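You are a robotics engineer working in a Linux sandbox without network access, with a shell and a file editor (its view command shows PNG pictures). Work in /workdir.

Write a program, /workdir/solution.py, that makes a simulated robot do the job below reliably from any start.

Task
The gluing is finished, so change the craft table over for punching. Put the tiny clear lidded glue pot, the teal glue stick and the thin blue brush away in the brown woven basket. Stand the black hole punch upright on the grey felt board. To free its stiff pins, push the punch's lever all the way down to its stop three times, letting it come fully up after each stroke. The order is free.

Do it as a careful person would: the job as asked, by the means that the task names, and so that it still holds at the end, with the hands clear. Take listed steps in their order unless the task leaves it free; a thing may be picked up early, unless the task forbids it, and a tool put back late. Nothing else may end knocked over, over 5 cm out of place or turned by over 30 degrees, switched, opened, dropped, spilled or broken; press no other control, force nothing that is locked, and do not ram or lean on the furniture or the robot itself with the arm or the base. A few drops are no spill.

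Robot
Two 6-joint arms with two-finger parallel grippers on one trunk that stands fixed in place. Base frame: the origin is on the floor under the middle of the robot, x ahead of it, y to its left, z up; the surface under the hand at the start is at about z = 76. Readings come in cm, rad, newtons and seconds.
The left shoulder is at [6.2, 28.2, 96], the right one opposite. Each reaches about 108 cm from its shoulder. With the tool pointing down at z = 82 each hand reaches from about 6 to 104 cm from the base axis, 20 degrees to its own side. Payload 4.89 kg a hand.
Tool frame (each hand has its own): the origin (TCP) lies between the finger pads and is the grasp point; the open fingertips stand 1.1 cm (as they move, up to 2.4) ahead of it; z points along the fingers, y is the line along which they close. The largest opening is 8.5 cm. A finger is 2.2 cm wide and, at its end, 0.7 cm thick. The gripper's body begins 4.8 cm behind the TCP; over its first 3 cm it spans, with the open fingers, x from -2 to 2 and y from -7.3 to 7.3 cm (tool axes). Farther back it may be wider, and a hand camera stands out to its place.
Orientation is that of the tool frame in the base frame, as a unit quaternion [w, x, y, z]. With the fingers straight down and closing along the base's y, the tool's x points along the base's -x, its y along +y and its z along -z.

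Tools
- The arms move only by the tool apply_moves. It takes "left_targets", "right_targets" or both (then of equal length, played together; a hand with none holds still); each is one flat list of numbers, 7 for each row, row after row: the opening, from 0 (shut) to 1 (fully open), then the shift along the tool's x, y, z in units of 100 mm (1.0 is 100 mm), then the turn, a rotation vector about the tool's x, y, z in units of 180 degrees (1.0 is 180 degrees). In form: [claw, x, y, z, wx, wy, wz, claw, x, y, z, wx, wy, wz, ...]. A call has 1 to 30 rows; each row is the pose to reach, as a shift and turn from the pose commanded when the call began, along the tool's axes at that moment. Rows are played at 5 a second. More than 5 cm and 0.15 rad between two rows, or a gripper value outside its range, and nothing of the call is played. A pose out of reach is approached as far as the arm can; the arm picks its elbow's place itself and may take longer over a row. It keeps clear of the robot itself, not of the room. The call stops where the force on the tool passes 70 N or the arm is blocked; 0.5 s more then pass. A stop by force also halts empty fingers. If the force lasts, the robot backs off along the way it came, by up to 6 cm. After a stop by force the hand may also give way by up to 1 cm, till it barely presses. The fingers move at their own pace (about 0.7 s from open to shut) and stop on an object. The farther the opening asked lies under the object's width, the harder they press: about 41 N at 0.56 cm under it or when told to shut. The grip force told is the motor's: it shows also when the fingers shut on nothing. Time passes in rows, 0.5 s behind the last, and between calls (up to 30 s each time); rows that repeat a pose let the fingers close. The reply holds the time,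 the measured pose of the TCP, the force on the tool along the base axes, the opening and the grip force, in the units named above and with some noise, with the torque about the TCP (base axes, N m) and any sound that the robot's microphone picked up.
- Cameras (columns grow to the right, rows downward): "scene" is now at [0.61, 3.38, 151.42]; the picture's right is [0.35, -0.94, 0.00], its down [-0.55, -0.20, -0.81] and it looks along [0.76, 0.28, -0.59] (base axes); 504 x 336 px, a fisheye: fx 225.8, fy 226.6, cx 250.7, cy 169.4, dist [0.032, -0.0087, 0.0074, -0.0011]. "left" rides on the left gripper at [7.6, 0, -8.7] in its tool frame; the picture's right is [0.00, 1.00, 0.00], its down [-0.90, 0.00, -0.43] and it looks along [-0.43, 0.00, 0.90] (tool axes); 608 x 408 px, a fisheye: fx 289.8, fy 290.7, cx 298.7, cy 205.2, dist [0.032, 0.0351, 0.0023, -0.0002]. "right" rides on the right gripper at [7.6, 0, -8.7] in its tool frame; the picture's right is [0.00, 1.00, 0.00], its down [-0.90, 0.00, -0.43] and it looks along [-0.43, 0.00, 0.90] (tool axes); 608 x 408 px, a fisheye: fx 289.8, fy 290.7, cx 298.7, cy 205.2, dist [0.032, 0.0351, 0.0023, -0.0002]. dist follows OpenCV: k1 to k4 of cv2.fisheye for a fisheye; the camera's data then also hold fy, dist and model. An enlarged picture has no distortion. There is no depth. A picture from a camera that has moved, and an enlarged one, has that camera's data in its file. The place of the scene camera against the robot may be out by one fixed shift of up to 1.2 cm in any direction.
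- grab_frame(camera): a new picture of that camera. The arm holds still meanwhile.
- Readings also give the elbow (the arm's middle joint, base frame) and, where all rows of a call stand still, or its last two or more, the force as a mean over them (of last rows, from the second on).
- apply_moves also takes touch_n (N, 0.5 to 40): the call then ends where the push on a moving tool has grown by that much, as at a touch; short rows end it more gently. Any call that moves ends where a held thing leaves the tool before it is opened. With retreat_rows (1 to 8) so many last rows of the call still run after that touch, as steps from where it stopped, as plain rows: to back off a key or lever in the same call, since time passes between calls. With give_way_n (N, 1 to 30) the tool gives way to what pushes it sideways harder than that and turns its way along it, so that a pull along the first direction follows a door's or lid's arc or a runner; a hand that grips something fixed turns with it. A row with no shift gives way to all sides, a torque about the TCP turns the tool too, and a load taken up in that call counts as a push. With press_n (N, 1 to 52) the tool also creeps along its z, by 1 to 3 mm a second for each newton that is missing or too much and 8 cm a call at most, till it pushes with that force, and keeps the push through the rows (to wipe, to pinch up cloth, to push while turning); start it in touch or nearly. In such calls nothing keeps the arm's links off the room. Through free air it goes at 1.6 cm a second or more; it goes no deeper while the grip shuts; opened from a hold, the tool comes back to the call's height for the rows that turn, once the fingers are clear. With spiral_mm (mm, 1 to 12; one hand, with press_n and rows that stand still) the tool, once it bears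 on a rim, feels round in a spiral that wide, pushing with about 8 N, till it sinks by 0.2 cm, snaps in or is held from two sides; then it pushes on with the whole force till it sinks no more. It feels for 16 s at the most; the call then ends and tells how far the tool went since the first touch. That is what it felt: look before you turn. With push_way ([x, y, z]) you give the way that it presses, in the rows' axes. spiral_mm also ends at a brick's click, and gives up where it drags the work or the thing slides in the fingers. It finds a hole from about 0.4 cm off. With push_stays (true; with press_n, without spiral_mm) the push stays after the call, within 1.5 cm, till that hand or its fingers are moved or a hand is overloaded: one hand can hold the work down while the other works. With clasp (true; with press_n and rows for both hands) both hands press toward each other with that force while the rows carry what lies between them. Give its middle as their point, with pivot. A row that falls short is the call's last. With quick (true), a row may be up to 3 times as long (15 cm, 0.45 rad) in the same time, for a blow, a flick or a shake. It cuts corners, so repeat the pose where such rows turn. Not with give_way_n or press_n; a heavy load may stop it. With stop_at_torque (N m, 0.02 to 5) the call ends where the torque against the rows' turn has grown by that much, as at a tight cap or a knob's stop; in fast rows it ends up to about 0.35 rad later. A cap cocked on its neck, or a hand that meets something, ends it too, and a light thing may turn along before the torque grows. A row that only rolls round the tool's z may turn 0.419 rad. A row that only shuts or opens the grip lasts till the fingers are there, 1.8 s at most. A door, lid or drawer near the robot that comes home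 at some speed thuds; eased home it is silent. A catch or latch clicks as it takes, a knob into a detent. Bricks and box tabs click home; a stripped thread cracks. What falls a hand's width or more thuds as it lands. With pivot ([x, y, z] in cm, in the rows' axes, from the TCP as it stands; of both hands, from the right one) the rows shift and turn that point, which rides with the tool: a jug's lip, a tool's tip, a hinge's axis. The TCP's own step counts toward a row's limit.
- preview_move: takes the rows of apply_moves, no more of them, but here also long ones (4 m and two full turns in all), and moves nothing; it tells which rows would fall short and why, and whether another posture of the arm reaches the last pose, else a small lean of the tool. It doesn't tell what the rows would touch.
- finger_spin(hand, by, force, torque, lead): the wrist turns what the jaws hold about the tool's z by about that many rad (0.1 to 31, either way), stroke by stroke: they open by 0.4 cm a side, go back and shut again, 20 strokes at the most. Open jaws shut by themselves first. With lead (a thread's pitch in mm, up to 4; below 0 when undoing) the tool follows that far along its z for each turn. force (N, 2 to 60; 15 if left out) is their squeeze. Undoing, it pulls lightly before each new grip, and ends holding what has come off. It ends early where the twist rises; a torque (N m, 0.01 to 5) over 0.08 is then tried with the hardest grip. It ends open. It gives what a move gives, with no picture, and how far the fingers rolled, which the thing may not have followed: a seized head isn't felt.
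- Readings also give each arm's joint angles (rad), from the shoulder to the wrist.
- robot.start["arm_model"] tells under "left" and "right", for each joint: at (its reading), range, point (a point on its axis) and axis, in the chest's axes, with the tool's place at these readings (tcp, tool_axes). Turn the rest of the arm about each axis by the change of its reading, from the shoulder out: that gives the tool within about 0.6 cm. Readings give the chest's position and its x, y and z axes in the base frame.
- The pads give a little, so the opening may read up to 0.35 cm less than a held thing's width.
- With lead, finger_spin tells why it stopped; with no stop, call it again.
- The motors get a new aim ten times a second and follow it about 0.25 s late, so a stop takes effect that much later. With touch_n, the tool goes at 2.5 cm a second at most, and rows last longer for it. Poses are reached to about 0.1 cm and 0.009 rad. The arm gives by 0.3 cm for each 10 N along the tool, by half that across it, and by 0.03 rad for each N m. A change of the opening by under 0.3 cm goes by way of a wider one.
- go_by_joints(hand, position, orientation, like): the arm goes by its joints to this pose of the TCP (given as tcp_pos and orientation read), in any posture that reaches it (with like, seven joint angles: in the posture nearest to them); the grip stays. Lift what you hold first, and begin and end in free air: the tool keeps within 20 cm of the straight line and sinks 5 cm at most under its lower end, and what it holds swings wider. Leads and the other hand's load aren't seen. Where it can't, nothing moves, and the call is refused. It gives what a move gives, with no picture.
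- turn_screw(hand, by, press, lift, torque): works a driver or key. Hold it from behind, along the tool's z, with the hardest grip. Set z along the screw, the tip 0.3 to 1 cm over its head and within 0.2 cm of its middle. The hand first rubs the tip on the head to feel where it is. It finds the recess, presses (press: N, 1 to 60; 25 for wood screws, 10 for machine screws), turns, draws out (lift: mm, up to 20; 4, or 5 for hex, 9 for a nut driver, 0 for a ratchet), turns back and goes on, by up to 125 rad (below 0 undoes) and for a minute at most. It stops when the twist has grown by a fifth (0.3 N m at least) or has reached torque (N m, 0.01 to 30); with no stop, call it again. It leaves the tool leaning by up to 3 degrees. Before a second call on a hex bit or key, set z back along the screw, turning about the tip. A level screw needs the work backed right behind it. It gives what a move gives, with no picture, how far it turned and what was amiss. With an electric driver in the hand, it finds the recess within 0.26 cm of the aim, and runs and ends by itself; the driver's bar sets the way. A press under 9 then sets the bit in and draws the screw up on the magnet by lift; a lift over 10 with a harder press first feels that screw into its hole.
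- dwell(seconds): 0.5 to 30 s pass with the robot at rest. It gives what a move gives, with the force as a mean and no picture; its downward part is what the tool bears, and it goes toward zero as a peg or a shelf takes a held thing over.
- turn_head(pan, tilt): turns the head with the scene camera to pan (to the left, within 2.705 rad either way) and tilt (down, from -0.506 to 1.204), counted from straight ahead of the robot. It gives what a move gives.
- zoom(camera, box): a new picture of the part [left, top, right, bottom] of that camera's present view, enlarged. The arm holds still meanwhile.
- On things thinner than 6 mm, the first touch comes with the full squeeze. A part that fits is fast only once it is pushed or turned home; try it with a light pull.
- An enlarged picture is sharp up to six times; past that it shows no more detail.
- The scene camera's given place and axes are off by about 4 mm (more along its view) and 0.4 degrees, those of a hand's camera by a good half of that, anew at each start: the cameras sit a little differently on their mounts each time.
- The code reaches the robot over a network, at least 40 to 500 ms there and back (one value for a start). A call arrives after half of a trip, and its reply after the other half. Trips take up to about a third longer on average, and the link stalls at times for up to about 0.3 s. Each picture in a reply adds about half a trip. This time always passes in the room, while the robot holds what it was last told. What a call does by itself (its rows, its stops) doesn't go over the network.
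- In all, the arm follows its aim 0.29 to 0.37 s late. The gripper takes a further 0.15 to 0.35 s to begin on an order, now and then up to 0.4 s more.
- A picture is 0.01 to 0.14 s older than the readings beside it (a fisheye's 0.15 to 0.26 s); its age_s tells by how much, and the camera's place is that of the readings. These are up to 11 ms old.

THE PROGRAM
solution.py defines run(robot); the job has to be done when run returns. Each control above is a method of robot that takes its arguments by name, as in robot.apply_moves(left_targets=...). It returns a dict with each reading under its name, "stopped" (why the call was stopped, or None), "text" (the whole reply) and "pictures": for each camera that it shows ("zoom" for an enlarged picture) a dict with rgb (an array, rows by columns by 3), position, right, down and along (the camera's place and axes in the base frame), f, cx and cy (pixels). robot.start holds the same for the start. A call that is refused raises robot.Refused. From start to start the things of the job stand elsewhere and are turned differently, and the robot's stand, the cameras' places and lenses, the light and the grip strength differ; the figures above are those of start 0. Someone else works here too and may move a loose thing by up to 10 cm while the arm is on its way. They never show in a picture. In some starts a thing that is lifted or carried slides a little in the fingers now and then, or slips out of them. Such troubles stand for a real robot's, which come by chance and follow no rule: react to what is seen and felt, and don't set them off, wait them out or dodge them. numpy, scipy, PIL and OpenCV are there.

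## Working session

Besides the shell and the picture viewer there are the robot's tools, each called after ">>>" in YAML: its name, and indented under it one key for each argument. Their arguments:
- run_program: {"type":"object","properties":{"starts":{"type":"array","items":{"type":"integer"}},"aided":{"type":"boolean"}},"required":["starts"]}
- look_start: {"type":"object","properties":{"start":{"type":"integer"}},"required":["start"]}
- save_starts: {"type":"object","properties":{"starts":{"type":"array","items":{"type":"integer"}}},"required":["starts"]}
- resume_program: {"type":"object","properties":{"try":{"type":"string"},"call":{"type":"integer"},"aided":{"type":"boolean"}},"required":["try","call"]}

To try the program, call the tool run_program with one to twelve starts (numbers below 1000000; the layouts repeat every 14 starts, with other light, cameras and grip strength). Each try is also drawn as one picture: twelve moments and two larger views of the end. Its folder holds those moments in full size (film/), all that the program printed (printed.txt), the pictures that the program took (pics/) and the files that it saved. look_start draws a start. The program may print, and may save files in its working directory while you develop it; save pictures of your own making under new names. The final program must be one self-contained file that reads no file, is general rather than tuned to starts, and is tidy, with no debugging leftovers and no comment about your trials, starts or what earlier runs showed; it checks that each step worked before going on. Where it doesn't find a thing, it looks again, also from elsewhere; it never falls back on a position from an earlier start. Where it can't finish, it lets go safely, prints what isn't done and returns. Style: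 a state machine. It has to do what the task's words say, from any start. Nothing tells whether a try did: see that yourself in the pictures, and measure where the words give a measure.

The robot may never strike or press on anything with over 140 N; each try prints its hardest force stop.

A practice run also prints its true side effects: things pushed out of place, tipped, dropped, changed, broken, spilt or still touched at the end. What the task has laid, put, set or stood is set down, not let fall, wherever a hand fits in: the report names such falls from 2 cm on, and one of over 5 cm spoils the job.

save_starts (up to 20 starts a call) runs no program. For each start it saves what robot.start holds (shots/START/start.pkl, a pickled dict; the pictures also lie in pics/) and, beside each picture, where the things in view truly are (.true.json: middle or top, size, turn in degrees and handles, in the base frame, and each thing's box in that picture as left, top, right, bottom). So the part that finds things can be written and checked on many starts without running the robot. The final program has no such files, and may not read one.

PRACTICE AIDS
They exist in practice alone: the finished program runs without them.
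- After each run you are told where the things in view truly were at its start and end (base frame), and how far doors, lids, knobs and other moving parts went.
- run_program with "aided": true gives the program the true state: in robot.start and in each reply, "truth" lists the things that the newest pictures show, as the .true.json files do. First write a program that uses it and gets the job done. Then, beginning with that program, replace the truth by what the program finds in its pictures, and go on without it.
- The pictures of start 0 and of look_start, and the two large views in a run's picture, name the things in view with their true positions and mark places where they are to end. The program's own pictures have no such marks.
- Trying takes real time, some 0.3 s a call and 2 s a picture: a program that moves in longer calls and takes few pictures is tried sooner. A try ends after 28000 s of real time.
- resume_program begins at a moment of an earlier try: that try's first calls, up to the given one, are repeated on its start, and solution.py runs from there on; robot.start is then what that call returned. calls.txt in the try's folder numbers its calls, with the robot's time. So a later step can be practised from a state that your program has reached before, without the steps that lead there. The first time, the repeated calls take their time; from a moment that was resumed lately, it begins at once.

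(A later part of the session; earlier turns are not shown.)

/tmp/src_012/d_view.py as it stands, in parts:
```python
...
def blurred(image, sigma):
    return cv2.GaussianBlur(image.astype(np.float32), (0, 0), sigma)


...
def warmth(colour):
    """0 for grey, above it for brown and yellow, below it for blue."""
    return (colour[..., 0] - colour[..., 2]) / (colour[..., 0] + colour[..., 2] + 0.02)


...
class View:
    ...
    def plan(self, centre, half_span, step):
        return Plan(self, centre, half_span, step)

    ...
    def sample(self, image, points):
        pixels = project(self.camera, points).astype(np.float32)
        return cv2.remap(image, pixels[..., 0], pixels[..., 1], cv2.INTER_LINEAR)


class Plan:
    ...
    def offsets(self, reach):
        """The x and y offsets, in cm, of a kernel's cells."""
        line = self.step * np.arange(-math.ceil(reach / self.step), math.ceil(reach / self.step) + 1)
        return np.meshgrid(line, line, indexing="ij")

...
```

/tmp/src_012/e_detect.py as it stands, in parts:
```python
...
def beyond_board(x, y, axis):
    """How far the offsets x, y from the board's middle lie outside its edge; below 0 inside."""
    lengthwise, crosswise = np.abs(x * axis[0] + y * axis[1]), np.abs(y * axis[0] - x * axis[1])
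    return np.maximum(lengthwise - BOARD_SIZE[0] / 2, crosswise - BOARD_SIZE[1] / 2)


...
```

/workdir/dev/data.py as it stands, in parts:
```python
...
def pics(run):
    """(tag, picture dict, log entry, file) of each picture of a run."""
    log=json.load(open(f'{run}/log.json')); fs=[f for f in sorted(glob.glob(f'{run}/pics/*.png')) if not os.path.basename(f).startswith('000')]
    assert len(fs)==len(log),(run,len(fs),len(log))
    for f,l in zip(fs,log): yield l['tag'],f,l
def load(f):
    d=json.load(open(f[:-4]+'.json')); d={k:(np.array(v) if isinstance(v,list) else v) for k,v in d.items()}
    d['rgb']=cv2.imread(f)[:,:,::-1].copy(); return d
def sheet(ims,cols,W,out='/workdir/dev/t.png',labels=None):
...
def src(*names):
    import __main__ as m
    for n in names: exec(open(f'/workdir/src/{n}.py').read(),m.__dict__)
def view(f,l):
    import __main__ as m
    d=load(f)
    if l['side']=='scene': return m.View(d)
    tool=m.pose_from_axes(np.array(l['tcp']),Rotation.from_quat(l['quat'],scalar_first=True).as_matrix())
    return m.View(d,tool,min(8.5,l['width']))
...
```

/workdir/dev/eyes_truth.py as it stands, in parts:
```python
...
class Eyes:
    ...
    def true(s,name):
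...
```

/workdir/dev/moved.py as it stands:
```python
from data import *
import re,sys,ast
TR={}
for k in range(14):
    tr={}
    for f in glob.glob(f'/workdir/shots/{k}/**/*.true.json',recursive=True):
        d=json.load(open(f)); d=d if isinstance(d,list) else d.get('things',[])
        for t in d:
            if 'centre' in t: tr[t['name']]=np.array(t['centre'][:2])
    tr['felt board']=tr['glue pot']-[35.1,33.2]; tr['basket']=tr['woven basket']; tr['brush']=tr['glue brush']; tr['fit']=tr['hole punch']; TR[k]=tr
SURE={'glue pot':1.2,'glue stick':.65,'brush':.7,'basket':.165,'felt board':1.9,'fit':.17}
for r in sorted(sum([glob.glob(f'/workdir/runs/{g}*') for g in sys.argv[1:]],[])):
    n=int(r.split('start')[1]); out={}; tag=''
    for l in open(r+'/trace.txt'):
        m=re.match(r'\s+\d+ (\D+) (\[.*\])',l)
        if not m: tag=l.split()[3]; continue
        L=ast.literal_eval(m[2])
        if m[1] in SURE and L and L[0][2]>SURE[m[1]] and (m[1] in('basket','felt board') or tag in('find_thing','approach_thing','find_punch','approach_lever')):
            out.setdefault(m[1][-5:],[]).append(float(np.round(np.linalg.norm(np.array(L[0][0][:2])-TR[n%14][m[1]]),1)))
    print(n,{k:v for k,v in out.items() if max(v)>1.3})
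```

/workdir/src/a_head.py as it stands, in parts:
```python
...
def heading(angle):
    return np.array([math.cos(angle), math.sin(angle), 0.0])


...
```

>>> run_program:
  starts: [201,207,203,204,205,196,197,198,199,200,202,206]

```text
start 201: the program ran to its end; ended at 335 s after 231 calls; force stops 0; side effects: none; picture: runs/018_start201/film.png
truly, at the start (base frame, cm): glue stick middle [67.3, 13.6, 80.8], turned -70.0 degrees; woven basket middle [52.8, 40.6, 83.3], turned 140.0 degrees; glue pot middle [89.1, 34.2, 77.2], turned -178.0 degrees; glue brush middle [83.4, 14.5, 76.6], turned 32.0 degrees; hole punch middle [47.1, -46.0, 77.9], turned -145.0 degrees; felt ironing board top [54.0, 1.0, 77.2], turned -90.0 degrees; hole punch lever middle [46.5, -45.2, 81.8], turned to -0.0 degrees (shut 0.0, open 16.0); basket handle middle [48.3, 34.9, 88.6], turned to 97.0 degrees (shut -97.0, open 97.0)
truly, at the end (base frame, cm): glue stick middle [51.1, 40.1, 81.5], turned -71.0 degrees; woven basket middle [52.8, 40.6, 83.3], turned 140.0 degrees; glue pot middle [55.3, 40.1, 77.7], turned -178.0 degrees; glue brush middle [52.8, 42.0, 83.0], turned 99.0 degrees; hole punch middle [54.7, 0.8, 79.1], turned -101.0 degrees; felt ironing board top [54.2, 1.0, 77.2], turned -90.0 degrees; hole punch lever middle [53.6, 1.0, 83.0], turned to -0.0 degrees (shut 0.0, open 16.0); basket handle middle [48.3, 34.9, 88.6], turned to 97.0 degrees (shut -97.0, open 97.0)
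truly, parts that move: hole punch lever turns from 0 (shut) to 16 (open) degrees: -0 at the start, -0 to 16 on the way, -0 at the end; basket handle turns from -97 (shut) to 97 (open) degrees: 97 at the start, 97 to 97 on the way, 97 at the end; glue pot lid turns from 0 (shut) to 150 (open) degrees: -0 at the start, -0 to -0 on the way, -0 at the end
All done.

start 207: the program ran to its end; ended at 350 s after 235 calls; force stops 0; side effects: none; picture: runs/018_start207/film.png
truly, at the start (base frame, cm): glue stick middle [67.4, 1.7, 80.8], turned -12.0 degrees; woven basket middle [48.4, 28.3, 83.3], turned -9.0 degrees; glue pot middle [89.1, 29.2, 77.2], turned -178.0 degrees; glue brush middle [83.3, 9.6, 76.6], turned 32.0 degrees; hole punch middle [47.1, -46.6, 77.9], turned -61.0 degrees; felt ironing board top [54.0, -4.0, 77.2], turned -90.0 degrees; hole punch lever middle [46.2, -47.1, 81.8], turned to -0.0 degrees (shut 0.0, open 16.0); basket handle middle [49.3, 35.5, 88.6], turned to 97.0 degrees (shut -97.0, open 97.0); felt ironing board middle [54.0, -4.0, 76.6], turned -90.0 degrees
truly, at the end (base frame, cm): glue stick middle [46.5, 28.1, 81.5], turned -12.0 degrees; woven basket middle [48.4, 28.3, 83.3], turned -9.0 degrees; glue pot middle [50.9, 28.2, 77.7], turned -179.0 degrees; glue brush middle [48.9, 29.8, 82.9], turned 83.0 degrees; hole punch middle [54.7, -3.9, 79.1], turned -2.0 degrees; felt ironing board top [54.0, -3.8, 77.2], turned -90.0 degrees; hole punch lever middle [54.7, -4.9, 83.0], turned to -0.0 degrees (shut 0.0, open 16.0); basket handle middle [49.3, 35.5, 88.6], turned to 97.0 degrees (shut -97.0, open 97.0)
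truly, parts that move: hole punch lever turns from 0 (shut) to 16 (open) degrees: -0 at the start, -0 to 16 on the way, -0 at the end; basket handle turns from -97 (shut) to 97 (open) degrees: 97 at the start, 97 to 97 on the way, 97 at the end; glue pot lid turns from 0 (shut) to 150 (open) degrees: -0 at the start, -0 to -0 on the way, -0 at the end
All done.

start 203: the program ran to its end; ended at 309 s after 230 calls; force stops 0; side effects: none; picture: runs/018_start203/film.png
truly, at the start (base frame, cm): glue stick middle [73.8, 26.1, 80.8], turned -177.0 degrees; woven basket middle [56.0, 33.0, 83.3], turned -18.0 degrees; glue pot middle [89.1, 29.2, 77.2], turned -178.0 degrees; glue brush middle [83.4, 9.5, 76.6], turned 32.0 degrees; hole punch middle [46.1, -28.2, 77.9], turned -158.0 degrees; felt ironing board top [54.0, -4.0, 77.2], turned -90.0 degrees; hole punch lever middle [45.7, -27.3, 81.8], turned to -0.0 degrees (shut 0.0, open 16.0); basket handle middle [58.1, 39.9, 88.6], turned to 97.0 degrees (shut -97.0, open 97.0)
truly, at the end (base frame, cm): glue stick middle [54.3, 32.7, 81.5], turned -177.0 degrees; woven basket middle [56.0, 33.0, 83.3], turned -18.0 degrees; glue pot middle [58.6, 32.8, 77.7], turned -178.0 degrees; glue brush middle [56.3, 34.9, 83.0], turned 98.0 degrees; hole punch middle [53.6, -3.9, 79.1], turned 82.0 degrees; felt ironing board top [53.9, -4.0, 77.2], turned -90.0 degrees; hole punch lever middle [54.6, -4.1, 83.0], turned to -0.0 degrees (shut 0.0, open 16.0); basket handle middle [58.1, 39.9, 88.6], turned to 97.0 degrees (shut -97.0, open 97.0)
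truly, parts that move: hole punch lever turns from 0 (shut) to 16 (open) degrees: -0 at the start, -0 to 16 on the way, -0 at the end; basket handle turns from -97 (shut) to 97 (open) degrees: 97 at the start, 97 to 97 on the way, 97 at the end; glue pot lid turns from 0 (shut) to 150 (open) degrees: -0 at the start, -0 to -0 on the way, -0 at the end
All done.

start 204: the program ran to its end; ended at 364 s after 230 calls; force stops 0; side effects: none; picture: runs/018_start204/film.png
truly, at the start (base frame, cm): glue stick middle [70.9, 2.6, 80.8], turned -54.0 degrees; woven basket middle [54.3, 21.0, 83.3], turned 85.0 degrees; glue pot middle [89.1, 24.2, 77.2], turned -178.0 degrees; glue brush middle [83.3, 4.5, 76.6], turned 32.0 degrees; hole punch middle [55.9, -51.7, 77.9], turned -108.0 degrees; felt ironing board top [54.0, -9.0, 77.2], turned -90.0 degrees; hole punch lever middle [54.9, -51.4, 81.8], turned to -0.0 degrees (shut 0.0, open 16.0); basket handle middle [47.1, 21.5, 88.6], turned to 97.0 degrees (shut -97.0, open 97.0); paper plate middle [86.1, -44.4, 76.7], turned 180.0 degrees
truly, at the end (base frame, cm): glue stick middle [51.5, 20.9, 81.5], turned -54.0 degrees; woven basket middle [54.3, 21.0, 83.3], turned 85.0 degrees; glue pot middle [56.2, 20.8, 77.7], turned -178.0 degrees; glue brush middle [55.9, 22.2, 83.1], turned 76.0 degrees; hole punch middle [54.9, -9.1, 79.1], turned -78.0 degrees; felt ironing board top [54.2, -9.0, 77.2], turned -90.0 degrees; hole punch lever middle [53.9, -9.3, 83.0], turned to -0.0 degrees (shut 0.0, open 16.0); basket handle middle [47.1, 21.5, 88.6], turned to 97.0 degrees (shut -97.0, open 97.0)
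truly, parts that move: hole punch lever turns from 0 (shut) to 16 (open) degrees: -0 at the start, -0 to 16 on the way, -0 at the end; basket handle turns from -97 (shut) to 97 (open) degrees: 97 at the start, 97 to 97 on the way, 97 at the end; glue pot lid turns from 0 (shut) to 150 (open) degrees: -0 at the start, -0 to -0 on the way, -0 at the end
All done.

start 205: the program ran to its end; ended at 370 s after 257 calls; force stops 0; side effects: none; picture: runs/018_start205/film.png
truly, at the start (base frame, cm): glue stick middle [45.5, 10.0, 80.8], turned -72.0 degrees; woven basket middle [42.9, 27.7, 83.3], turned -93.0 degrees; glue pot middle [84.1, 24.2, 77.2], turned -178.0 degrees; glue brush middle [78.3, 4.5, 76.6], turned 32.0 degrees; hole punch middle [43.9, -54.9, 77.9], turned 170.0 degrees; felt ironing board top [49.0, -9.0, 77.2], turned -90.0 degrees; hole punch lever middle [44.1, -53.9, 81.8], turned to -0.0 degrees (shut 0.0, open 16.0); basket handle middle [50.1, 27.6, 88.6], turned to 97.0 degrees (shut -97.0, open 97.0)
truly, at the end (base frame, cm): glue stick middle [40.4, 27.6, 81.5], turned -12.0 degrees; woven basket middle [42.9, 27.7, 83.3], turned -93.0 degrees; glue pot middle [45.3, 27.7, 77.7], turned -178.0 degrees; glue brush middle [44.7, 29.3, 83.1], turned 74.0 degrees; hole punch middle [48.8, -9.2, 79.1], turned 110.0 degrees; felt ironing board top [48.9, -9.1, 77.2], turned -90.0 degrees; hole punch lever middle [49.8, -8.8, 83.0], turned to -0.0 degrees (shut 0.0, open 16.0); basket handle middle [50.1, 27.6, 88.6], turned to 97.0 degrees (shut -97.0, open 97.0)
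truly, parts that move: hole punch lever turns from 0 (shut) to 16 (open) degrees: -0 at the start, -0 to 16 on the way, -0 at the end; basket handle turns from -97 (shut) to 97 (open) degrees: 97 at the start, 97 to 97 on the way, 97 at the end; glue pot lid turns from 0 (shut) to 150 (open) degrees: -0 at the start, -0 to -0 on the way, -0 at the end
hole punch: it may have been moved
All done.

start 196: the program ran to its end; ended at 449 s after 290 calls; force stops 0; side effects: none; picture: runs/018_start196/film.png
truly, at the start (base frame, cm): glue stick middle [63.4, 17.2, 80.8], turned 177.0 degrees; woven basket middle [49.6, 31.1, 83.3], turned -3.0 degrees; glue pot middle [84.1, 29.2, 77.2], turned -178.0 degrees; glue brush middle [78.4, 9.5, 76.6], turned 32.0 degrees; hole punch middle [59.5, -32.6, 77.9], turned -99.0 degrees; felt ironing board top [49.0, -4.0, 77.2], turned -90.0 degrees; hole punch lever middle [58.5, -32.5, 81.8], turned to -0.0 degrees (shut 0.0, open 16.0); basket handle middle [49.8, 38.3, 88.6], turned to 97.0 degrees (shut -97.0, open 97.0); paper towel middle [72.4, -9.7, 76.7], its own corners [[78.7, -2.6, 77.3], [65.4, -3.5, 76.2], [66.3, -16.8, 76.2], [78.9, -15.8, 79.2]], 98% lying open; felt ironing board middle [49.0, -4.0, 76.6], turned -90.0 degrees; paper plate middle [81.1, -39.4, 76.7], turned 180.0 degrees
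truly, at the end (base frame, cm): glue stick middle [47.7, 30.8, 81.5], turned -168.0 degrees; woven basket middle [49.6, 31.1, 83.3], turned -3.0 degrees; glue pot middle [52.1, 30.7, 77.7], turned -179.0 degrees; glue brush middle [51.3, 32.5, 83.0], turned 74.0 degrees; hole punch middle [49.7, -3.9, 79.1], turned -74.0 degrees; felt ironing board top [49.2, -3.9, 77.2], turned -90.0 degrees; hole punch lever middle [48.7, -4.2, 83.0], turned to -0.0 degrees (shut 0.0, open 16.0); basket handle middle [49.8, 38.3, 88.6], turned to 97.0 degrees (shut -97.0, open 97.0)
truly, parts that move: hole punch lever turns from 0 (shut) to 16 (open) degrees: -0 at the start, -0 to 16 on the way, -0 at the end; basket handle turns from -97 (shut) to 97 (open) degrees: 97 at the start, 97 to 97 on the way, 97 at the end; glue pot lid turns from 0 (shut) to 150 (open) degrees: -0 at the start, -0 to -0 on the way, -0 at the end
hole punch: it may have been moved
hole punch: the fingers closed to 0.0 cm
All done.

start 197: the program ran to its end; ended at 329 s after 233 calls; force stops 0; side effects: none; picture: runs/018_start197/film.png
truly, at the start (base frame, cm): glue stick middle [64.4, 2.1, 80.8], turned -117.0 degrees; woven basket middle [44.4, 28.7, 83.3], turned 97.0 degrees; glue pot middle [84.1, 29.2, 77.2], turned -178.0 degrees; glue brush middle [78.4, 9.5, 76.6], turned 32.0 degrees; hole punch middle [38.8, -45.9, 77.9], turned 107.0 degrees; felt ironing board top [49.0, -4.0, 77.2], turned -90.0 degrees; hole punch lever middle [39.8, -45.6, 81.8], turned to -0.0 degrees (shut 0.0, open 16.0); basket handle middle [37.3, 27.6, 88.6], turned to 97.0 degrees (shut -97.0, open 97.0)
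truly, at the end (base frame, cm): glue stick middle [42.5, 28.6, 81.5], turned -117.0 degrees; woven basket middle [44.4, 28.7, 83.3], turned 97.0 degrees; glue pot middle [46.9, 28.5, 77.7], turned -178.0 degrees; glue brush middle [45.6, 30.5, 83.0], turned 80.0 degrees; hole punch middle [49.2, -4.2, 79.1], turned 77.0 degrees; felt ironing board top [48.9, -4.0, 77.2], turned -90.0 degrees; hole punch lever middle [50.3, -4.4, 83.0], turned to -0.0 degrees (shut 0.0, open 16.0); basket handle middle [37.3, 27.6, 88.6], turned to 97.0 degrees (shut -97.0, open 97.0)
truly, parts that move: hole punch lever turns from 0 (shut) to 16 (open) degrees: -0 at the start, -0 to 16 on the way, -0 at the end; basket handle turns from -97 (shut) to 97 (open) degrees: 97 at the start, 97 to 97 on the way, 97 at the end; glue pot lid turns from 0 (shut) to 150 (open) degrees: -0 at the start, -0 to -0 on the way, -0 at the end
All done.

start 198: the program ran to its end; ended at 518 s after 282 calls; force stops 0; side effects: none; picture: runs/018_start198/film.png
truly, at the start (base frame, cm): glue stick middle [74.2, 10.0, 80.8], turned 42.0 degrees; woven basket middle [62.6, 30.9, 83.3], turned 47.0 degrees; glue pot middle [94.1, 24.2, 77.2], turned -178.0 degrees; glue brush middle [88.3, 4.5, 76.6], turned 32.0 degrees; hole punch middle [56.0, -51.6, 77.9], turned 80.0 degrees; felt ironing board top [59.0, -9.0, 77.2], turned -90.0 degrees; hole punch lever middle [57.0, -51.8, 81.8], turned to -0.0 degrees (shut 0.0, open 16.0); basket handle middle [57.2, 35.7, 88.6], turned to 97.0 degrees (shut -97.0, open 97.0); felt ironing board middle [59.0, -9.0, 76.6], turned -90.0 degrees
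truly, at the end (base frame, cm): glue stick middle [60.7, 30.8, 81.5], turned 42.0 degrees; woven basket middle [62.6, 30.9, 83.3], turned 47.0 degrees; glue pot middle [65.1, 30.6, 77.7], turned -178.0 degrees; glue brush middle [62.9, 31.8, 83.0], turned 84.0 degrees; hole punch middle [59.1, -9.3, 79.1], turned 81.0 degrees; felt ironing board top [58.8, -8.9, 77.2], turned -90.0 degrees; hole punch lever middle [60.2, -9.5, 83.0], turned to -0.0 degrees (shut 0.0, open 16.0); basket handle middle [57.2, 35.7, 88.6], turned to 97.0 degrees (shut -97.0, open 97.0)
truly, parts that move: hole punch lever turns from 0 (shut) to 16 (open) degrees: -0 at the start, -0 to 16 on the way, -0 at the end; basket handle turns from -97 (shut) to 97 (open) degrees: 97 at the start, 97 to 97 on the way, 97 at the end; glue pot lid turns from 0 (shut) to 150 (open) degrees: -0 at the start, -0 to -0 on the way, -0 at the end
hole punch: the felt board is nowhere to be seen
hole punch: the felt board is nowhere to be seen
Not done: hole punch

start 199: the program ran to its end; ended at 314 s after 225 calls; force stops 0; side effects: none; picture: runs/018_start199/film.png
truly, at the start (base frame, cm): glue stick middle [64.0, -0.8, 80.8], turned -174.0 degrees; woven basket middle [55.2, 27.5, 83.3], turned -3.0 degrees; glue pot middle [84.1, 24.2, 77.2], turned -178.0 degrees; glue brush middle [78.3, 4.6, 76.6], turned 32.0 degrees; hole punch middle [49.4, -59.9, 77.9], turned 157.0 degrees; felt ironing board top [49.0, -9.0, 77.2], turned -90.0 degrees; hole punch lever middle [49.8, -58.9, 81.8], turned to -0.0 degrees (shut 0.0, open 16.0); basket handle middle [55.5, 34.7, 88.6], turned to 97.0 degrees (shut -97.0, open 97.0); felt ironing board middle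 [49.0, -9.0, 76.6], turned -90.0 degrees; paper towel middle [72.4, -14.6, 76.7], its own corners [[78.7, -7.5, 77.3], [65.4, -8.4, 76.2], [66.3, -21.8, 76.2], [79.0, -20.8, 79.2]], 98% lying open
truly, at the end (base frame, cm): glue stick middle [53.3, 27.2, 81.5], turned -179.0 degrees; woven basket middle [55.2, 27.5, 83.3], turned -4.0 degrees; glue pot middle [57.7, 27.2, 77.7], turned -165.0 degrees; glue brush middle [56.9, 29.0, 83.1], turned 75.0 degrees; hole punch middle [49.0, -8.9, 79.1], turned 112.0 degrees; felt ironing board top [48.9, -9.0, 77.2], turned -90.0 degrees; hole punch lever middle [50.0, -8.5, 83.0], turned to -0.0 degrees (shut 0.0, open 16.0); basket handle middle [55.5, 34.7, 88.6], turned to 97.0 degrees (shut -97.0, open 97.0)
truly, parts that move: hole punch lever turns from 0 (shut) to 16 (open) degrees: -0 at the start, -0 to 16 on the way, -0 at the end; basket handle turns from -97 (shut) to 97 (open) degrees: 97 at the start, 97 to 97 on the way, 97 at the end; glue pot lid turns from 0 (shut) to 150 (open) degrees: -0 at the start, -0 to 0.1 on the way, -0 at the end
All done.

start 200: the program ran to its end; ended at 343 s after 229 calls; force stops 0; side effects: none; picture: runs/018_start200/film.png
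truly, at the start (base frame, cm): glue stick middle [68.1, 0.0, 80.8], turned 143.0 degrees; woven basket middle [63.2, 32.8, 83.3], turned 1.0 degrees; glue pot middle [89.1, 29.2, 77.2], turned -178.0 degrees; glue brush middle [83.4, 9.5, 76.6], turned 32.0 degrees; hole punch middle [49.7, -51.4, 77.9], turned 69.0 degrees; felt ironing board top [54.0, -4.0, 77.2], turned -90.0 degrees; hole punch lever middle [50.6, -51.8, 81.8], turned to -0.0 degrees (shut 0.0, open 16.0)
truly, at the end (base frame, cm): glue stick middle [61.3, 32.8, 81.5], turned 144.0 degrees; woven basket middle [63.2, 32.8, 83.3], turned 1.0 degrees; glue pot middle [65.8, 32.7, 77.7], turned -178.0 degrees; glue brush middle [63.8, 34.7, 83.0], turned 97.0 degrees; hole punch middle [54.1, -3.7, 79.1], turned 69.0 degrees; felt ironing board top [53.9, -3.9, 77.2], turned -90.0 degrees; hole punch lever middle [55.1, -4.0, 83.0], turned to -0.0 degrees (shut 0.0, open 16.0); basket handle middle [62.8, 40.0, 88.6], turned to 97.0 degrees (shut -97.0, open 97.0)
truly, parts that move: hole punch lever turns from 0 (shut) to 16 (open) degrees: -0 at the start, -0 to 16 on the way, -0 at the end; basket handle turns from -97 (shut) to 97 (open) degrees: 97 at the start, 97 to 97 on the way, 97 at the end; glue pot lid turns from 0 (shut) to 150 (open) degrees: -0 at the start, -0 to -0 on the way, -0 at the end
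All done.

start 202: the program ran to its end; ended at 338 s after 235 calls; force stops 0; side effects: none; picture: runs/018_start202/film.png
truly, at the start (base frame, cm): glue stick middle [47.2, 15.5, 80.8], turned -114.0 degrees; woven basket middle [57.0, 30.0, 83.3], turned 180.0 degrees; glue pot middle [89.1, 29.2, 77.2], turned -178.0 degrees; glue brush middle [83.4, 9.5, 76.6], turned 32.0 degrees; hole punch middle [59.2, -41.5, 77.9], turned 131.0 degrees; felt ironing board top [54.0, -4.0, 77.2], turned -90.0 degrees; hole punch lever middle [60.0, -40.8, 81.8], turned to -0.0 degrees (shut 0.0, open 16.0); basket handle middle [57.2, 22.8, 88.6], turned to 97.0 degrees (shut -97.0, open 97.0)
truly, at the end (base frame, cm): glue stick middle [54.6, 29.9, 81.5], turned -159.0 degrees; woven basket middle [57.0, 30.0, 83.3], turned 180.0 degrees; glue pot middle [58.7, 29.7, 77.7], turned -179.0 degrees; glue brush middle [58.3, 31.3, 83.0], turned 76.0 degrees; hole punch middle [53.6, -4.0, 79.1], turned 57.0 degrees; felt ironing board top [53.9, -3.9, 77.2], turned -90.0 degrees; hole punch lever middle [54.5, -4.6, 83.0], turned to -0.0 degrees (shut 0.0, open 16.0); basket handle middle [57.2, 22.8, 88.6], turned to 97.0 degrees (shut -97.0, open 97.0); glue pot lid middle [58.7, 29.7, 78.8], turned to -0.0 degrees (shut 0.0, open 150.0)
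truly, parts that move: hole punch lever turns from 0 (shut) to 16 (open) degrees: -0 at the start, -0 to 16 on the way, -0 at the end; basket handle turns from -97 (shut) to 97 (open) degrees: 97 at the start, 97 to 97 on the way, 97 at the end; glue pot lid turns from 0 (shut) to 150 (open) degrees: -0 at the start, -0 to -0 on the way, -0 at the end
hole punch: the felt board is nowhere to be seen
All done.

start 206: the program ran to its end; ended at 356 s after 231 calls; force stops 0; side effects: none; picture: runs/018_start206/film.png
truly, at the start (base frame, cm): glue stick middle [72.4, 13.2, 80.8], turned 123.0 degrees; woven basket middle [53.2, 22.9, 83.3], turned 37.0 degrees; glue pot middle [89.1, 24.2, 77.2], turned -178.0 degrees; glue brush middle [83.3, 4.5, 76.6], turned 32.0 degrees; hole punch middle [44.5, -39.0, 77.9], turned 119.0 degrees; felt ironing board top [54.0, -9.0, 77.2], turned -90.0 degrees; hole punch lever middle [45.4, -38.5, 81.8], turned to -0.0 degrees (shut 0.0, open 16.0); basket handle middle [48.7, 28.6, 88.6], turned to 97.0 degrees (shut -97.0, open 97.0); felt ironing board middle [54.0, -9.0, 76.6], turned -90.0 degrees
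truly, at the end (base frame, cm): glue stick middle [51.3, 22.9, 81.5], turned 123.0 degrees; woven basket middle [53.2, 22.9, 83.3], turned 37.0 degrees; glue pot middle [55.6, 22.9, 77.7], turned -178.0 degrees; glue brush middle [55.1, 24.4, 83.2], turned 76.0 degrees; hole punch middle [53.9, -9.1, 79.1], turned 74.0 degrees; felt ironing board top [53.9, -8.9, 77.2], turned -90.0 degrees; hole punch lever middle [54.9, -9.4, 83.0], turned to -0.0 degrees (shut 0.0, open 16.0); basket handle middle [48.7, 28.6, 88.6], turned to 97.0 degrees (shut -97.0, open 97.0); glue pot lid middle [55.6, 22.9, 78.8], turned to -0.0 degrees (shut 0.0, open 150.0)
truly, parts that move: hole punch lever turns from 0 (shut) to 16 (open) degrees: -0 at the start, -0 to 16 on the way, -0 at the end; basket handle turns from -97 (shut) to 97 (open) degrees: 97 at the start, 97 to 97 on the way, 97 at the end; glue pot lid turns from 0 (shut) to 150 (open) degrees: -0 at the start, -0 to -0 on the way, -0 at the end
All done.
```

```bash
cd /workdir; for s in 198 202 196; do echo == $s; sed -n '/find_punch/,$p' runs/018_start$s/trace.txt | cut -c1-130 | grep -v "stroke_lever\|release_lever"; done; cd dev; python3 moved.py 018
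```

```text
== 198
238.0 137 16 find_punch hole punch [ 40. -48. 110.   0.   0.   0.] 8.51
       16 felt board [([59.5, -9.75, 77.2], 90.0, 0.85)]
       17 felt board [([65.75, -19.75, 77.2], 160.0, 0.43)]
       18 felt board [([40.25, -43.75, 77.2], 155.0, -0.52)]
       19 felt board [([104.5, -53.5, 77.2], 160.0, 0.57)]
       20 felt board [([59.25, -9.75, 77.2], 90.0, 2.15)]
       21 felt board [([59.5, -9.75, 77.2], 90.0, 1.98)]
       21 hole punch [([40.25, -28.75, 76.0], 'U', 0.05)]
       21 hole punch [([56.0, -52.25, 76.0], 'U', 0.98)]
       22 hole punch [([56.0, -52.0, 76.0], 'U', 0.95)]
       24 fit [([56.04, -51.95, 76.0], -9.2, 0.41)]
287.2 164 25 approach_lever hole punch [ 48.64 -44.49  97.98  -0.8   -0.36   0.  ] 8.51
       25 fit [([56.76, -51.79, 76.0], -9.4, 0.24)]
307.3 173 26 pinch_lever hole punch [ 65.47 -56.72  84.44   1.02  -0.09  -1.35] 3.65
314.9 176 26 carry_punch hole punch [ 59.73 -53.02  82.88   1.02  -0.09  -1.35] 0.98
       26 felt board [([59.0, -8.25, 77.2], 90.0, 2.54)]
339.4 184 27 set_punch_down hole punch [ 63.18 -10.82  85.68   1.02  -0.09  -1.35] 0.98
344.5 186 27 let_go hole punch [ 63.18 -10.82  84.02   1.02  -0.09  -1.35] 0.98
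357.4 193 27 check_punch hole punch [ 6.709e+01 -1.532e+01  9.825e+01  1.020e+00 -9.000e-02 -1.350e+00] 3.58
       27 felt board [([88.5, -5.5, 77.2], 105.0, -0.21)]
       28 felt board [([59.25, -9.75, 77.2], 90.0, 2.23)]
       29 felt board [([59.5, -9.75, 77.2], 90.0, 1.79)]
       30 felt board [([96.75, -20.25, 77.2], 170.0, -0.26)]
       31 felt board [([64.75, -19.75, 77.2], 0.0, 0.05)]
       32 felt board [([104.25, -52.75, 77.2], 165.0, 0.45)]
       33 felt board [([40.0, -42.0, 77.2], 165.0, -0.51)]
399.7 217 34 recover hole punch [ 54.19 -66.05 115.29   0.     0.34   0.  ] 8.44
399.7 217 34 let_go hole punch [ 54.19 -66.05 115.29   0.     0.34   0.  ] 8.44
403.4 218 34 find_punch hole punch [ 54.19 -66.05 115.29   0.     0.34   0.  ] 8.44
       34 felt board [([59.25, -9.75, 77.2], 90.0, 0.96)]
       35 felt board [([59.25, -9.75, 77.2], 90.0, 2.64)]
       36 felt board [([59.25, -9.75, 77.2], 90.0, 0.21)]
       37 felt board [([96.75, -20.25, 77.2], 170.0, -0.19)]
       38 felt board [([53.25, -13.25, 77.2], 90.0, 0.0)]
       39 felt board [([103.75, -53.75, 77.2], 160.0, 0.51)]
       40 felt board [([39.75, -42.0, 77.2], 165.0, -0.52)]
440.6 239 41 recover hole punch [ 54.19 -66.05 115.29   0.     0.34   0.  ] 8.44
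440.6 239 41 let_go hole punch [ 54.19 -66.05 115.29   0.     0.34   0.  ] 8.44
444.2 240 41 find_lever lever strokes [ 54.19 -66.05 115.29   0.     0.34   0.  ] 8.44
       41 hole punch [([59.25, -10.0, 76.0], 'U', 0.93)]
       43 fit [([59.36, -9.8, 77.2], -8.8, 0.38)]
511.5 278 44 leave_lever lever strokes [ 62.52 -10.29  86.95  -0.15   0.     0.  ] 0.0
513.6 280 44 finish lever strokes [ 62.52 -10.29  90.95  -0.15   0.     0.  ] 0.0
== 202
175.7 127 15 find_punch hole punch [ 40. -48. 110.   0.   0.   0.] 8.54
       15 felt board [([54.25, -4.25, 77.2], 90.0, 2.7)]
       16 felt board [([54.25, -4.25, 77.2], 90.0, 1.23)]
       17 felt board [([55.75, -30.75, 77.2], 95.0, -0.07)]
       18 felt board [([40.0, -42.75, 77.2], 160.0, -0.59)]
       19 felt board [([56.0, -32.75, 77.2], 90.0, -0.33)]
       20 felt board [([54.0, -4.25, 77.2], 90.0, 2.06)]
       21 felt board [([54.25, -4.0, 77.2], 90.0, 0.21)]
203.2 148 22 recover hole punch [ 58.23  -4.23 118.26   0.     0.34   0.  ] 8.54
203.2 148 22 let_go hole punch [ 58.23  -4.23 118.26   0.     0.34   0.  ] 8.54
205.9 149 22 find_punch hole punch [ 58.23  -4.23 118.26   0.     0.34   0.  ] 8.54
       21 felt board [([54.25, -4.25, 77.2], 90.0, 2.7)]
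       22 felt board [([54.25, -4.25, 77.2], 90.0, 2.52)]
       22 hole punch [([36.0, -28.5, 76.0], 'U', 0.09)]
       22 hole punch [([58.75, -41.0, 76.0], 'U', 0.95)]
       23 hole punch [([59.25, -41.5, 76.0], 'U', 0.81)]
       25 fit [([59.21, -41.42, 76.0], 41.5, 0.46)]
221.5 160 26 approach_lever hole punch [ 51.98 -33.98  97.99  -0.8   -0.36   0.  ] 8.54
       26 fit [([59.36, -41.78, 76.0], 41.1, 0.33)]
234.7 167 27 pinch_lever hole punch [ 67.22 -34.33  84.59  -0.85   0.     1.33] 3.56
240.4 170 27 carry_punch hole punch [ 62.13 -38.83  82.9   -0.85   0.     1.33] 0.9
       27 felt board [([54.25, -3.75, 77.2], 90.0, 2.79)]
257.7 176 28 set_punch_down hole punch [57.5  -6.4  85.7  -2.16  0.    1.33] 0.9
261.2 178 28 let_go hole punch [57.5  -6.4  84.02 -2.16  0.    1.33] 0.9
271.4 185 28 check_punch hole punch [ 63.16 -10.15  98.13  -2.16   0.     1.33] 3.6
       28 felt board [([54.25, -4.25, 77.2], 90.0, 2.73)]
       29 hole punch [([53.5, -4.0, 76.0], 'U', 0.96)]
       31 fit [([53.64, -4.13, 77.2], -34.5, 0.44)]
293.1 200 32 find_lever lever strokes [46.23  3.52 99.19 -0.8  -0.36  0.  ] 8.52
       32 fit [([53.47, -4.0, 77.2], -33.1, 0.45)]
332.1 230 33 leave_lever lever strokes [56.28 -5.94 86.93 -0.6   0.    0.  ] 0.0
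       33 fit [([53.37, -3.8, 77.2], -34.4, 0.45)]
333.7 233 34 finish lever strokes [56.28 -5.94 90.95 -0.6   0.    0.  ] 0.0
== 196
192.2 128 15 find_punch hole punch [ 40. -48. 110.   0.   0.   0.] 8.5
       15 felt board [([49.0, -4.25, 77.2], 90.0, 1.92)]
       16 felt board [([49.0, -4.25, 77.2], 90.0, 2.82)]
       16 hole punch [([57.5, -29.5, 76.0], 'U', 0.65)]
       17 hole punch [([58.75, -32.5, 76.0], 'U', 0.72)]
       19 fit [([59.1, -32.58, 76.0], 171.0, 0.36)]
212.4 143 20 approach_lever hole punch [ 51.42 -24.98  98.    -0.8   -0.36   0.  ] 8.5
       20 fit [([60.15, -32.46, 76.0], 170.1, 0.44)]
229.5 153 21 recover hole punch [ 48.54 -30.91  84.59   1.41   0.     1.33] 3.61
229.5 153 21 let_go hole punch [ 48.54 -30.91  84.59   1.41   0.     1.33] 3.61
236.7 157 21 find_punch hole punch [ 48.54 -30.91  98.13   1.41   0.     1.33] 3.61
       21 felt board [([49.0, -4.25, 77.2], 90.0, 2.82)]
       22 hole punch [([58.6, -32.08, 76.0], 'U', 0.79)]
       24 fit [([59.13, -32.64, 76.0], 170.9, 0.37)]
260.0 173 25 approach_lever hole punch [ 51.28 -24.57  98.    -0.8   -0.36   0.  ] 8.52
277.1 182 25 pinch_lever hole punch [ 48.58 -30.95  84.59   1.41   0.     1.33] 3.58
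283.1 185 25 recover hole punch [ 55.28 -32.02  82.9    1.41   0.     1.33] 0.01
283.1 185 25 let_go hole punch [ 55.28 -32.02  82.9    1.41   0.     1.33] 0.01
294.6 192 25 find_punch hole punch [ 48.58 -30.95  98.13   1.41   0.     1.33] 3.61
       25 felt board [([49.25, -4.25, 77.2], 90.0, 2.81)]
       26 hole punch [([68.38, -29.39, 76.0], 'U', 0.85)]
       27 hole punch [([67.88, -29.14, 76.0], 'U', 0.83)]
       29 fit [([68.49, -29.3, 76.0], -179.9, 0.39)]
320.5 211 30 approach_lever hole punch [ 60.56 -21.62  98.    -0.8   -0.36   0.  ] 8.51
       30 fit [([68.53, -29.43, 76.0], 178.6, 0.4)]
337.1 221 31 pinch_lever hole punch [ 57.79 -29.32  84.59  -1.57   0.    -1.33] 3.61
343.5 224 31 carry_punch hole punch [ 64.59 -29.3   82.9   -1.57   0.    -1.33] 0.98
       31 felt board [([48.75, -3.0, 77.2], 90.0, 1.41)]
360.6 230 32 set_punch_down hole punch [45.49 -5.27 85.7  -1.31  0.   -1.33] 0.92
364.5 232 32 let_go hole punch [45.49 -5.27 84.06 -1.31  0.   -1.33] 0.92
375.8 239 32 check_punch hole punch [38.93 -7.04 98.13 -1.31  0.   -1.33] 3.6
       32 felt board [([49.0, -4.25, 77.2], 90.0, 2.71)]
       33 hole punch [([47.5, -3.75, 76.0], 'U', 0.88)]
       35 fit [([48.98, -3.81, 77.2], -165.4, 0.31)]
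398.9 255 36 find_lever lever strokes [40.17  3.77 99.2  -0.8  -0.36  0.  ] 8.5
       36 fit [([49.1, -4.35, 77.2], -165.3, 0.32)]
442.7 285 37 leave_lever lever strokes [45.88 -4.62 86.95  0.26  0.    0.  ] 0.0
       37 fit [([49.32, -4.07, 77.2], -163.5, 0.32)]
444.3 288 38 finish lever strokes [45.88 -4.62 90.95  0.26  0.    0.  ] 0.0
196 {'fit': [0.4, 0.7, 0.4, 9.6, 9.6]}
197 {}
198 {'stick': [1.4, 0.3, 0.5]}
199 {}
200 {}
201 {}
202 {}
203 {}
204 {}
205 {}
206 {}
207 {}
```

```bash
cd /workdir/dev; cat > p8.py <<'E'
from data import *; src('a_head','b_kin','c_arm','d_view','e_detect')
ims=[];lab=[]
for run,idx,b in (('018_start198',(16,21,27,35,36),(59,-9)),('018_start202',(15,16,21),(54,-4))):
    P=list(pics('/workdir/runs/'+run))
    for i in idx:
        v=view(P[i][1],P[i][2]); pl=v.plan(np.array([*b,77.2]),24,.25)
        x,y=pl.offsets(24); on=beyond_board(x,y,heading(np.pi/2))
        felt=pl.colour[(on<-1)&(on>-3)&pl.seen]; around=pl.colour[(on>1)&(on<4)&pl.seen]
        raw=v.sample(v.camera['rgb'].astype(np.float32),pl.points)
        print(run,i,'felt',np.median(felt,0),'warm',np.median(warmth(felt)).round(3),'raw',np.median(raw[(on<-1)&(on>-3)&pl.seen],0),'white',(v.camera['rgb'][200,200]/v.colour[200,200]).round(),'cloth hi',np.percentile(raw[(on>1)&(on<4)&pl.seen],85,axis=0))
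        ims.append(v.camera['rgb']); lab.append(f'{run[-3:]} {i}')
sheet(ims,4,360,labels=lab)
E
python3 p8.py
```

```text
018_start198 16 felt [0.71 0.67 0.63] warm 0.063 raw [180.32 163.55 145.23] white [252. 244. 230.] cloth hi [254.62 248.8  229.07]
018_start198 21 felt [0.62 0.58 0.57] warm 0.048 raw [155.84 140.86 124.51] white [249. 240. 219.] cloth hi [241.25 219.24 198.92]
018_start198 27 felt [0.66 0.6  0.55] warm 0.08 raw [166.37 150.36 132.41] white [254. 252. 240.] cloth hi [253.73 242.46 223.27]
018_start198 35 felt [0.65 0.62 0.59] warm 0.038 raw [156.95 141.72 125.25] white [245. 231. 213.] cloth hi [248.51 230.67 210.41]
018_start198 36 felt [0.64 0.59 0.55] warm 0.071 raw [161.58 145.76 128.53] white [253. 250. 234.] cloth hi [252.19 236.51 215.51]
018_start202 15 felt [0.6  0.58 0.56] warm 0.036 raw [144.38 132.2  122.27] white [239. 229. 218.] cloth hi [233.91 219.05 209.67]
018_start202 16 felt [0.63 0.59 0.56] warm 0.058 raw [160.67 147.55 136.48] white [253. 250. 241.] cloth hi [252.61 242.99 233.8 ]
018_start202 21 felt [0.67 0.62 0.58] warm 0.071 raw [171.79 157.71 146.05] white [255. 253. 250.] cloth hi [254.68 252.91 246.27]
```

View /workdir/dev/t.png

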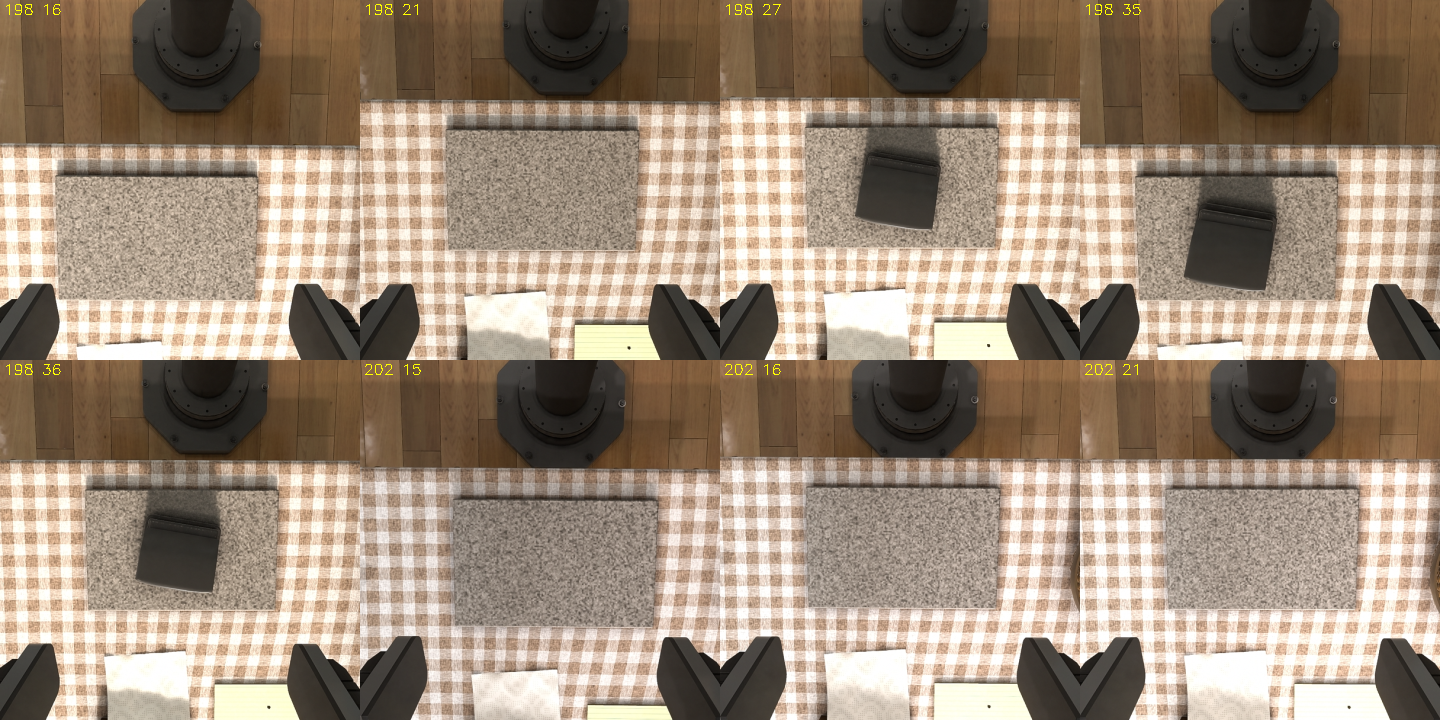

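```bash
cd /workdir/dev; cat > truth.py <<'E'
from data import *
TR={}
for k in range(14):
    tr={}
    for f in glob.glob(f'/workdir/shots/{k}/**/*.true.json',recursive=True):
        d=json.load(open(f)); d=d if isinstance(d,list) else d.get('things',[])
        for t in d:
            if 'centre' in t: tr[t['name']]=np.array(t['centre']); tr[t['name']+' yaw']=t.get('yaw')
    tr['felt board']=np.array([*(tr['glue pot'][:2]-[35.1,33.2]),77.2]); tr['basket']=tr['woven basket']; tr['brush']=tr['glue brush']; TR[k]=tr
def runs(*g): return sorted(sum([glob.glob(f'/workdir/runs/{x}*') for x in g],[]))
def layout(r): return TR[int(r.split('start')[1])%14]
E
cat > p9.py <<'E'
from truth import *; src('a_head','b_kin','c_arm','d_view','e_detect')
def tints(v):
    c=blurred(v.camera['rgb'],1.5)[v.free>0]; out=[]
    for top in (256,250,244,235):
        k=c[c.max(1)<top]; p=k.min(1); lo,hi=np.percentile(p,[88,99]); out.append(k[(p>=lo)&(p<=hi)].mean(0)+1)
    return out
R=[]
for r in runs('011','012','018'):
    b=layout(r)['felt board']
    for tag,f,l in pics(r):
        if 'punch' not in tag or l['side']=='left': continue
        v=view(f,l); pl=v.plan(b,24,.25); x,y=pl.offsets(24); on=beyond_board(x,y,heading(np.pi/2))
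        m=(on<-1)&(on>-3)&pl.seen; a=(on>1)&(on<4)&pl.seen
        if m.sum()<2000 or a.sum()<2000: continue
        raw=blurred(v.sample(v.camera['rgb'].astype(np.float32),pl.points),1.2)
        R.append([[np.median(warmth(raw[m]/t)),np.percentile(warmth(raw[a]/t),85),np.median((raw[m]/t).mean(-1))] for t in tints(v)])
R=np.array(R); print(len(R))
for i in range(4): print(i,'felt',np.percentile(R[:,i,0],[0,5,50,95,100]).round(3)*10,'brown',np.percentile(R[:,i,1],[0,5,50,100])*10,'bright',np.percentile(R[:,i,2],[0,50,100]))
E
python3 p9.py
```

```text
125
0 felt [-0.28 -0.11  0.23  0.5   0.81] brown [0.27 0.6  0.97 1.6 ] bright [0.32 0.55 0.67]
1 felt [-0.28 -0.11  0.18  0.37  0.39] brown [0.27 0.6  0.92 1.19] bright [0.34 0.56 0.73]
2 felt [-0.28 -0.12  0.12  0.35  0.39] brown [0.25 0.59 0.9  1.19] bright [0.35 0.57 0.8 ]
3 felt [-0.26 -0.14  0.09  0.33  0.37] brown [0.2  0.57 0.86 1.19] bright [0.37 0.58 0.86]
```

```bash
cd /workdir; ls; ls src dev; wc -l src/*; cat dev/build.sh
```

```text
dev
pics
runs
shots
solution.py
src
start0
dev:
a1.py
build.sh
build_aided.sh
core0.py
data.py
ex1.py
ex2.py
ex3.py
ex4.py
ex5.py
ex6.py
ex7.py
eyes_truth.py
geo.py
harness.py
lib.py
m0.png
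m1.png
m2.png
m3.png
m4.png
mont.py
moved.py
p1.py
p2.py
p3.py
p4.py
p5.py
p6.py
p7.py
p8.py
p9.py
plantest.py
plantest2.py
plantest3.py
q1.py
q10.py
q11.py
q12.py
q13.py
q14.py
q2.py
q3.py
q4.py
q5.py
q6.py
q7.py
q8.py
q9.py
selfcol.py
selfcol2.py
selfcol3.py
summ.py
t.png
t2.png
tile.py
truth.py
x1.py
x2.py
x3.py

src:
a_head.py
b_kin.py
c_arm.py
d_view.py
e_detect.py
e_eyes.py
f_job.py
  102 src/a_head.py
  161 src/b_kin.py
  195 src/c_arm.py
  124 src/d_view.py
  225 src/e_detect.py
  151 src/e_eyes.py
  514 src/f_job.py
 1472 total
cd /workdir; cat src/a_head.py src/b_kin.py src/c_arm.py src/d_view.py src/e_detect.py src/e_eyes.py src/f_job.py $1 > solution.py; python3 -m py_compile solution.py && rm -rf __pycache__; grep -n DEBUG solution.py
```

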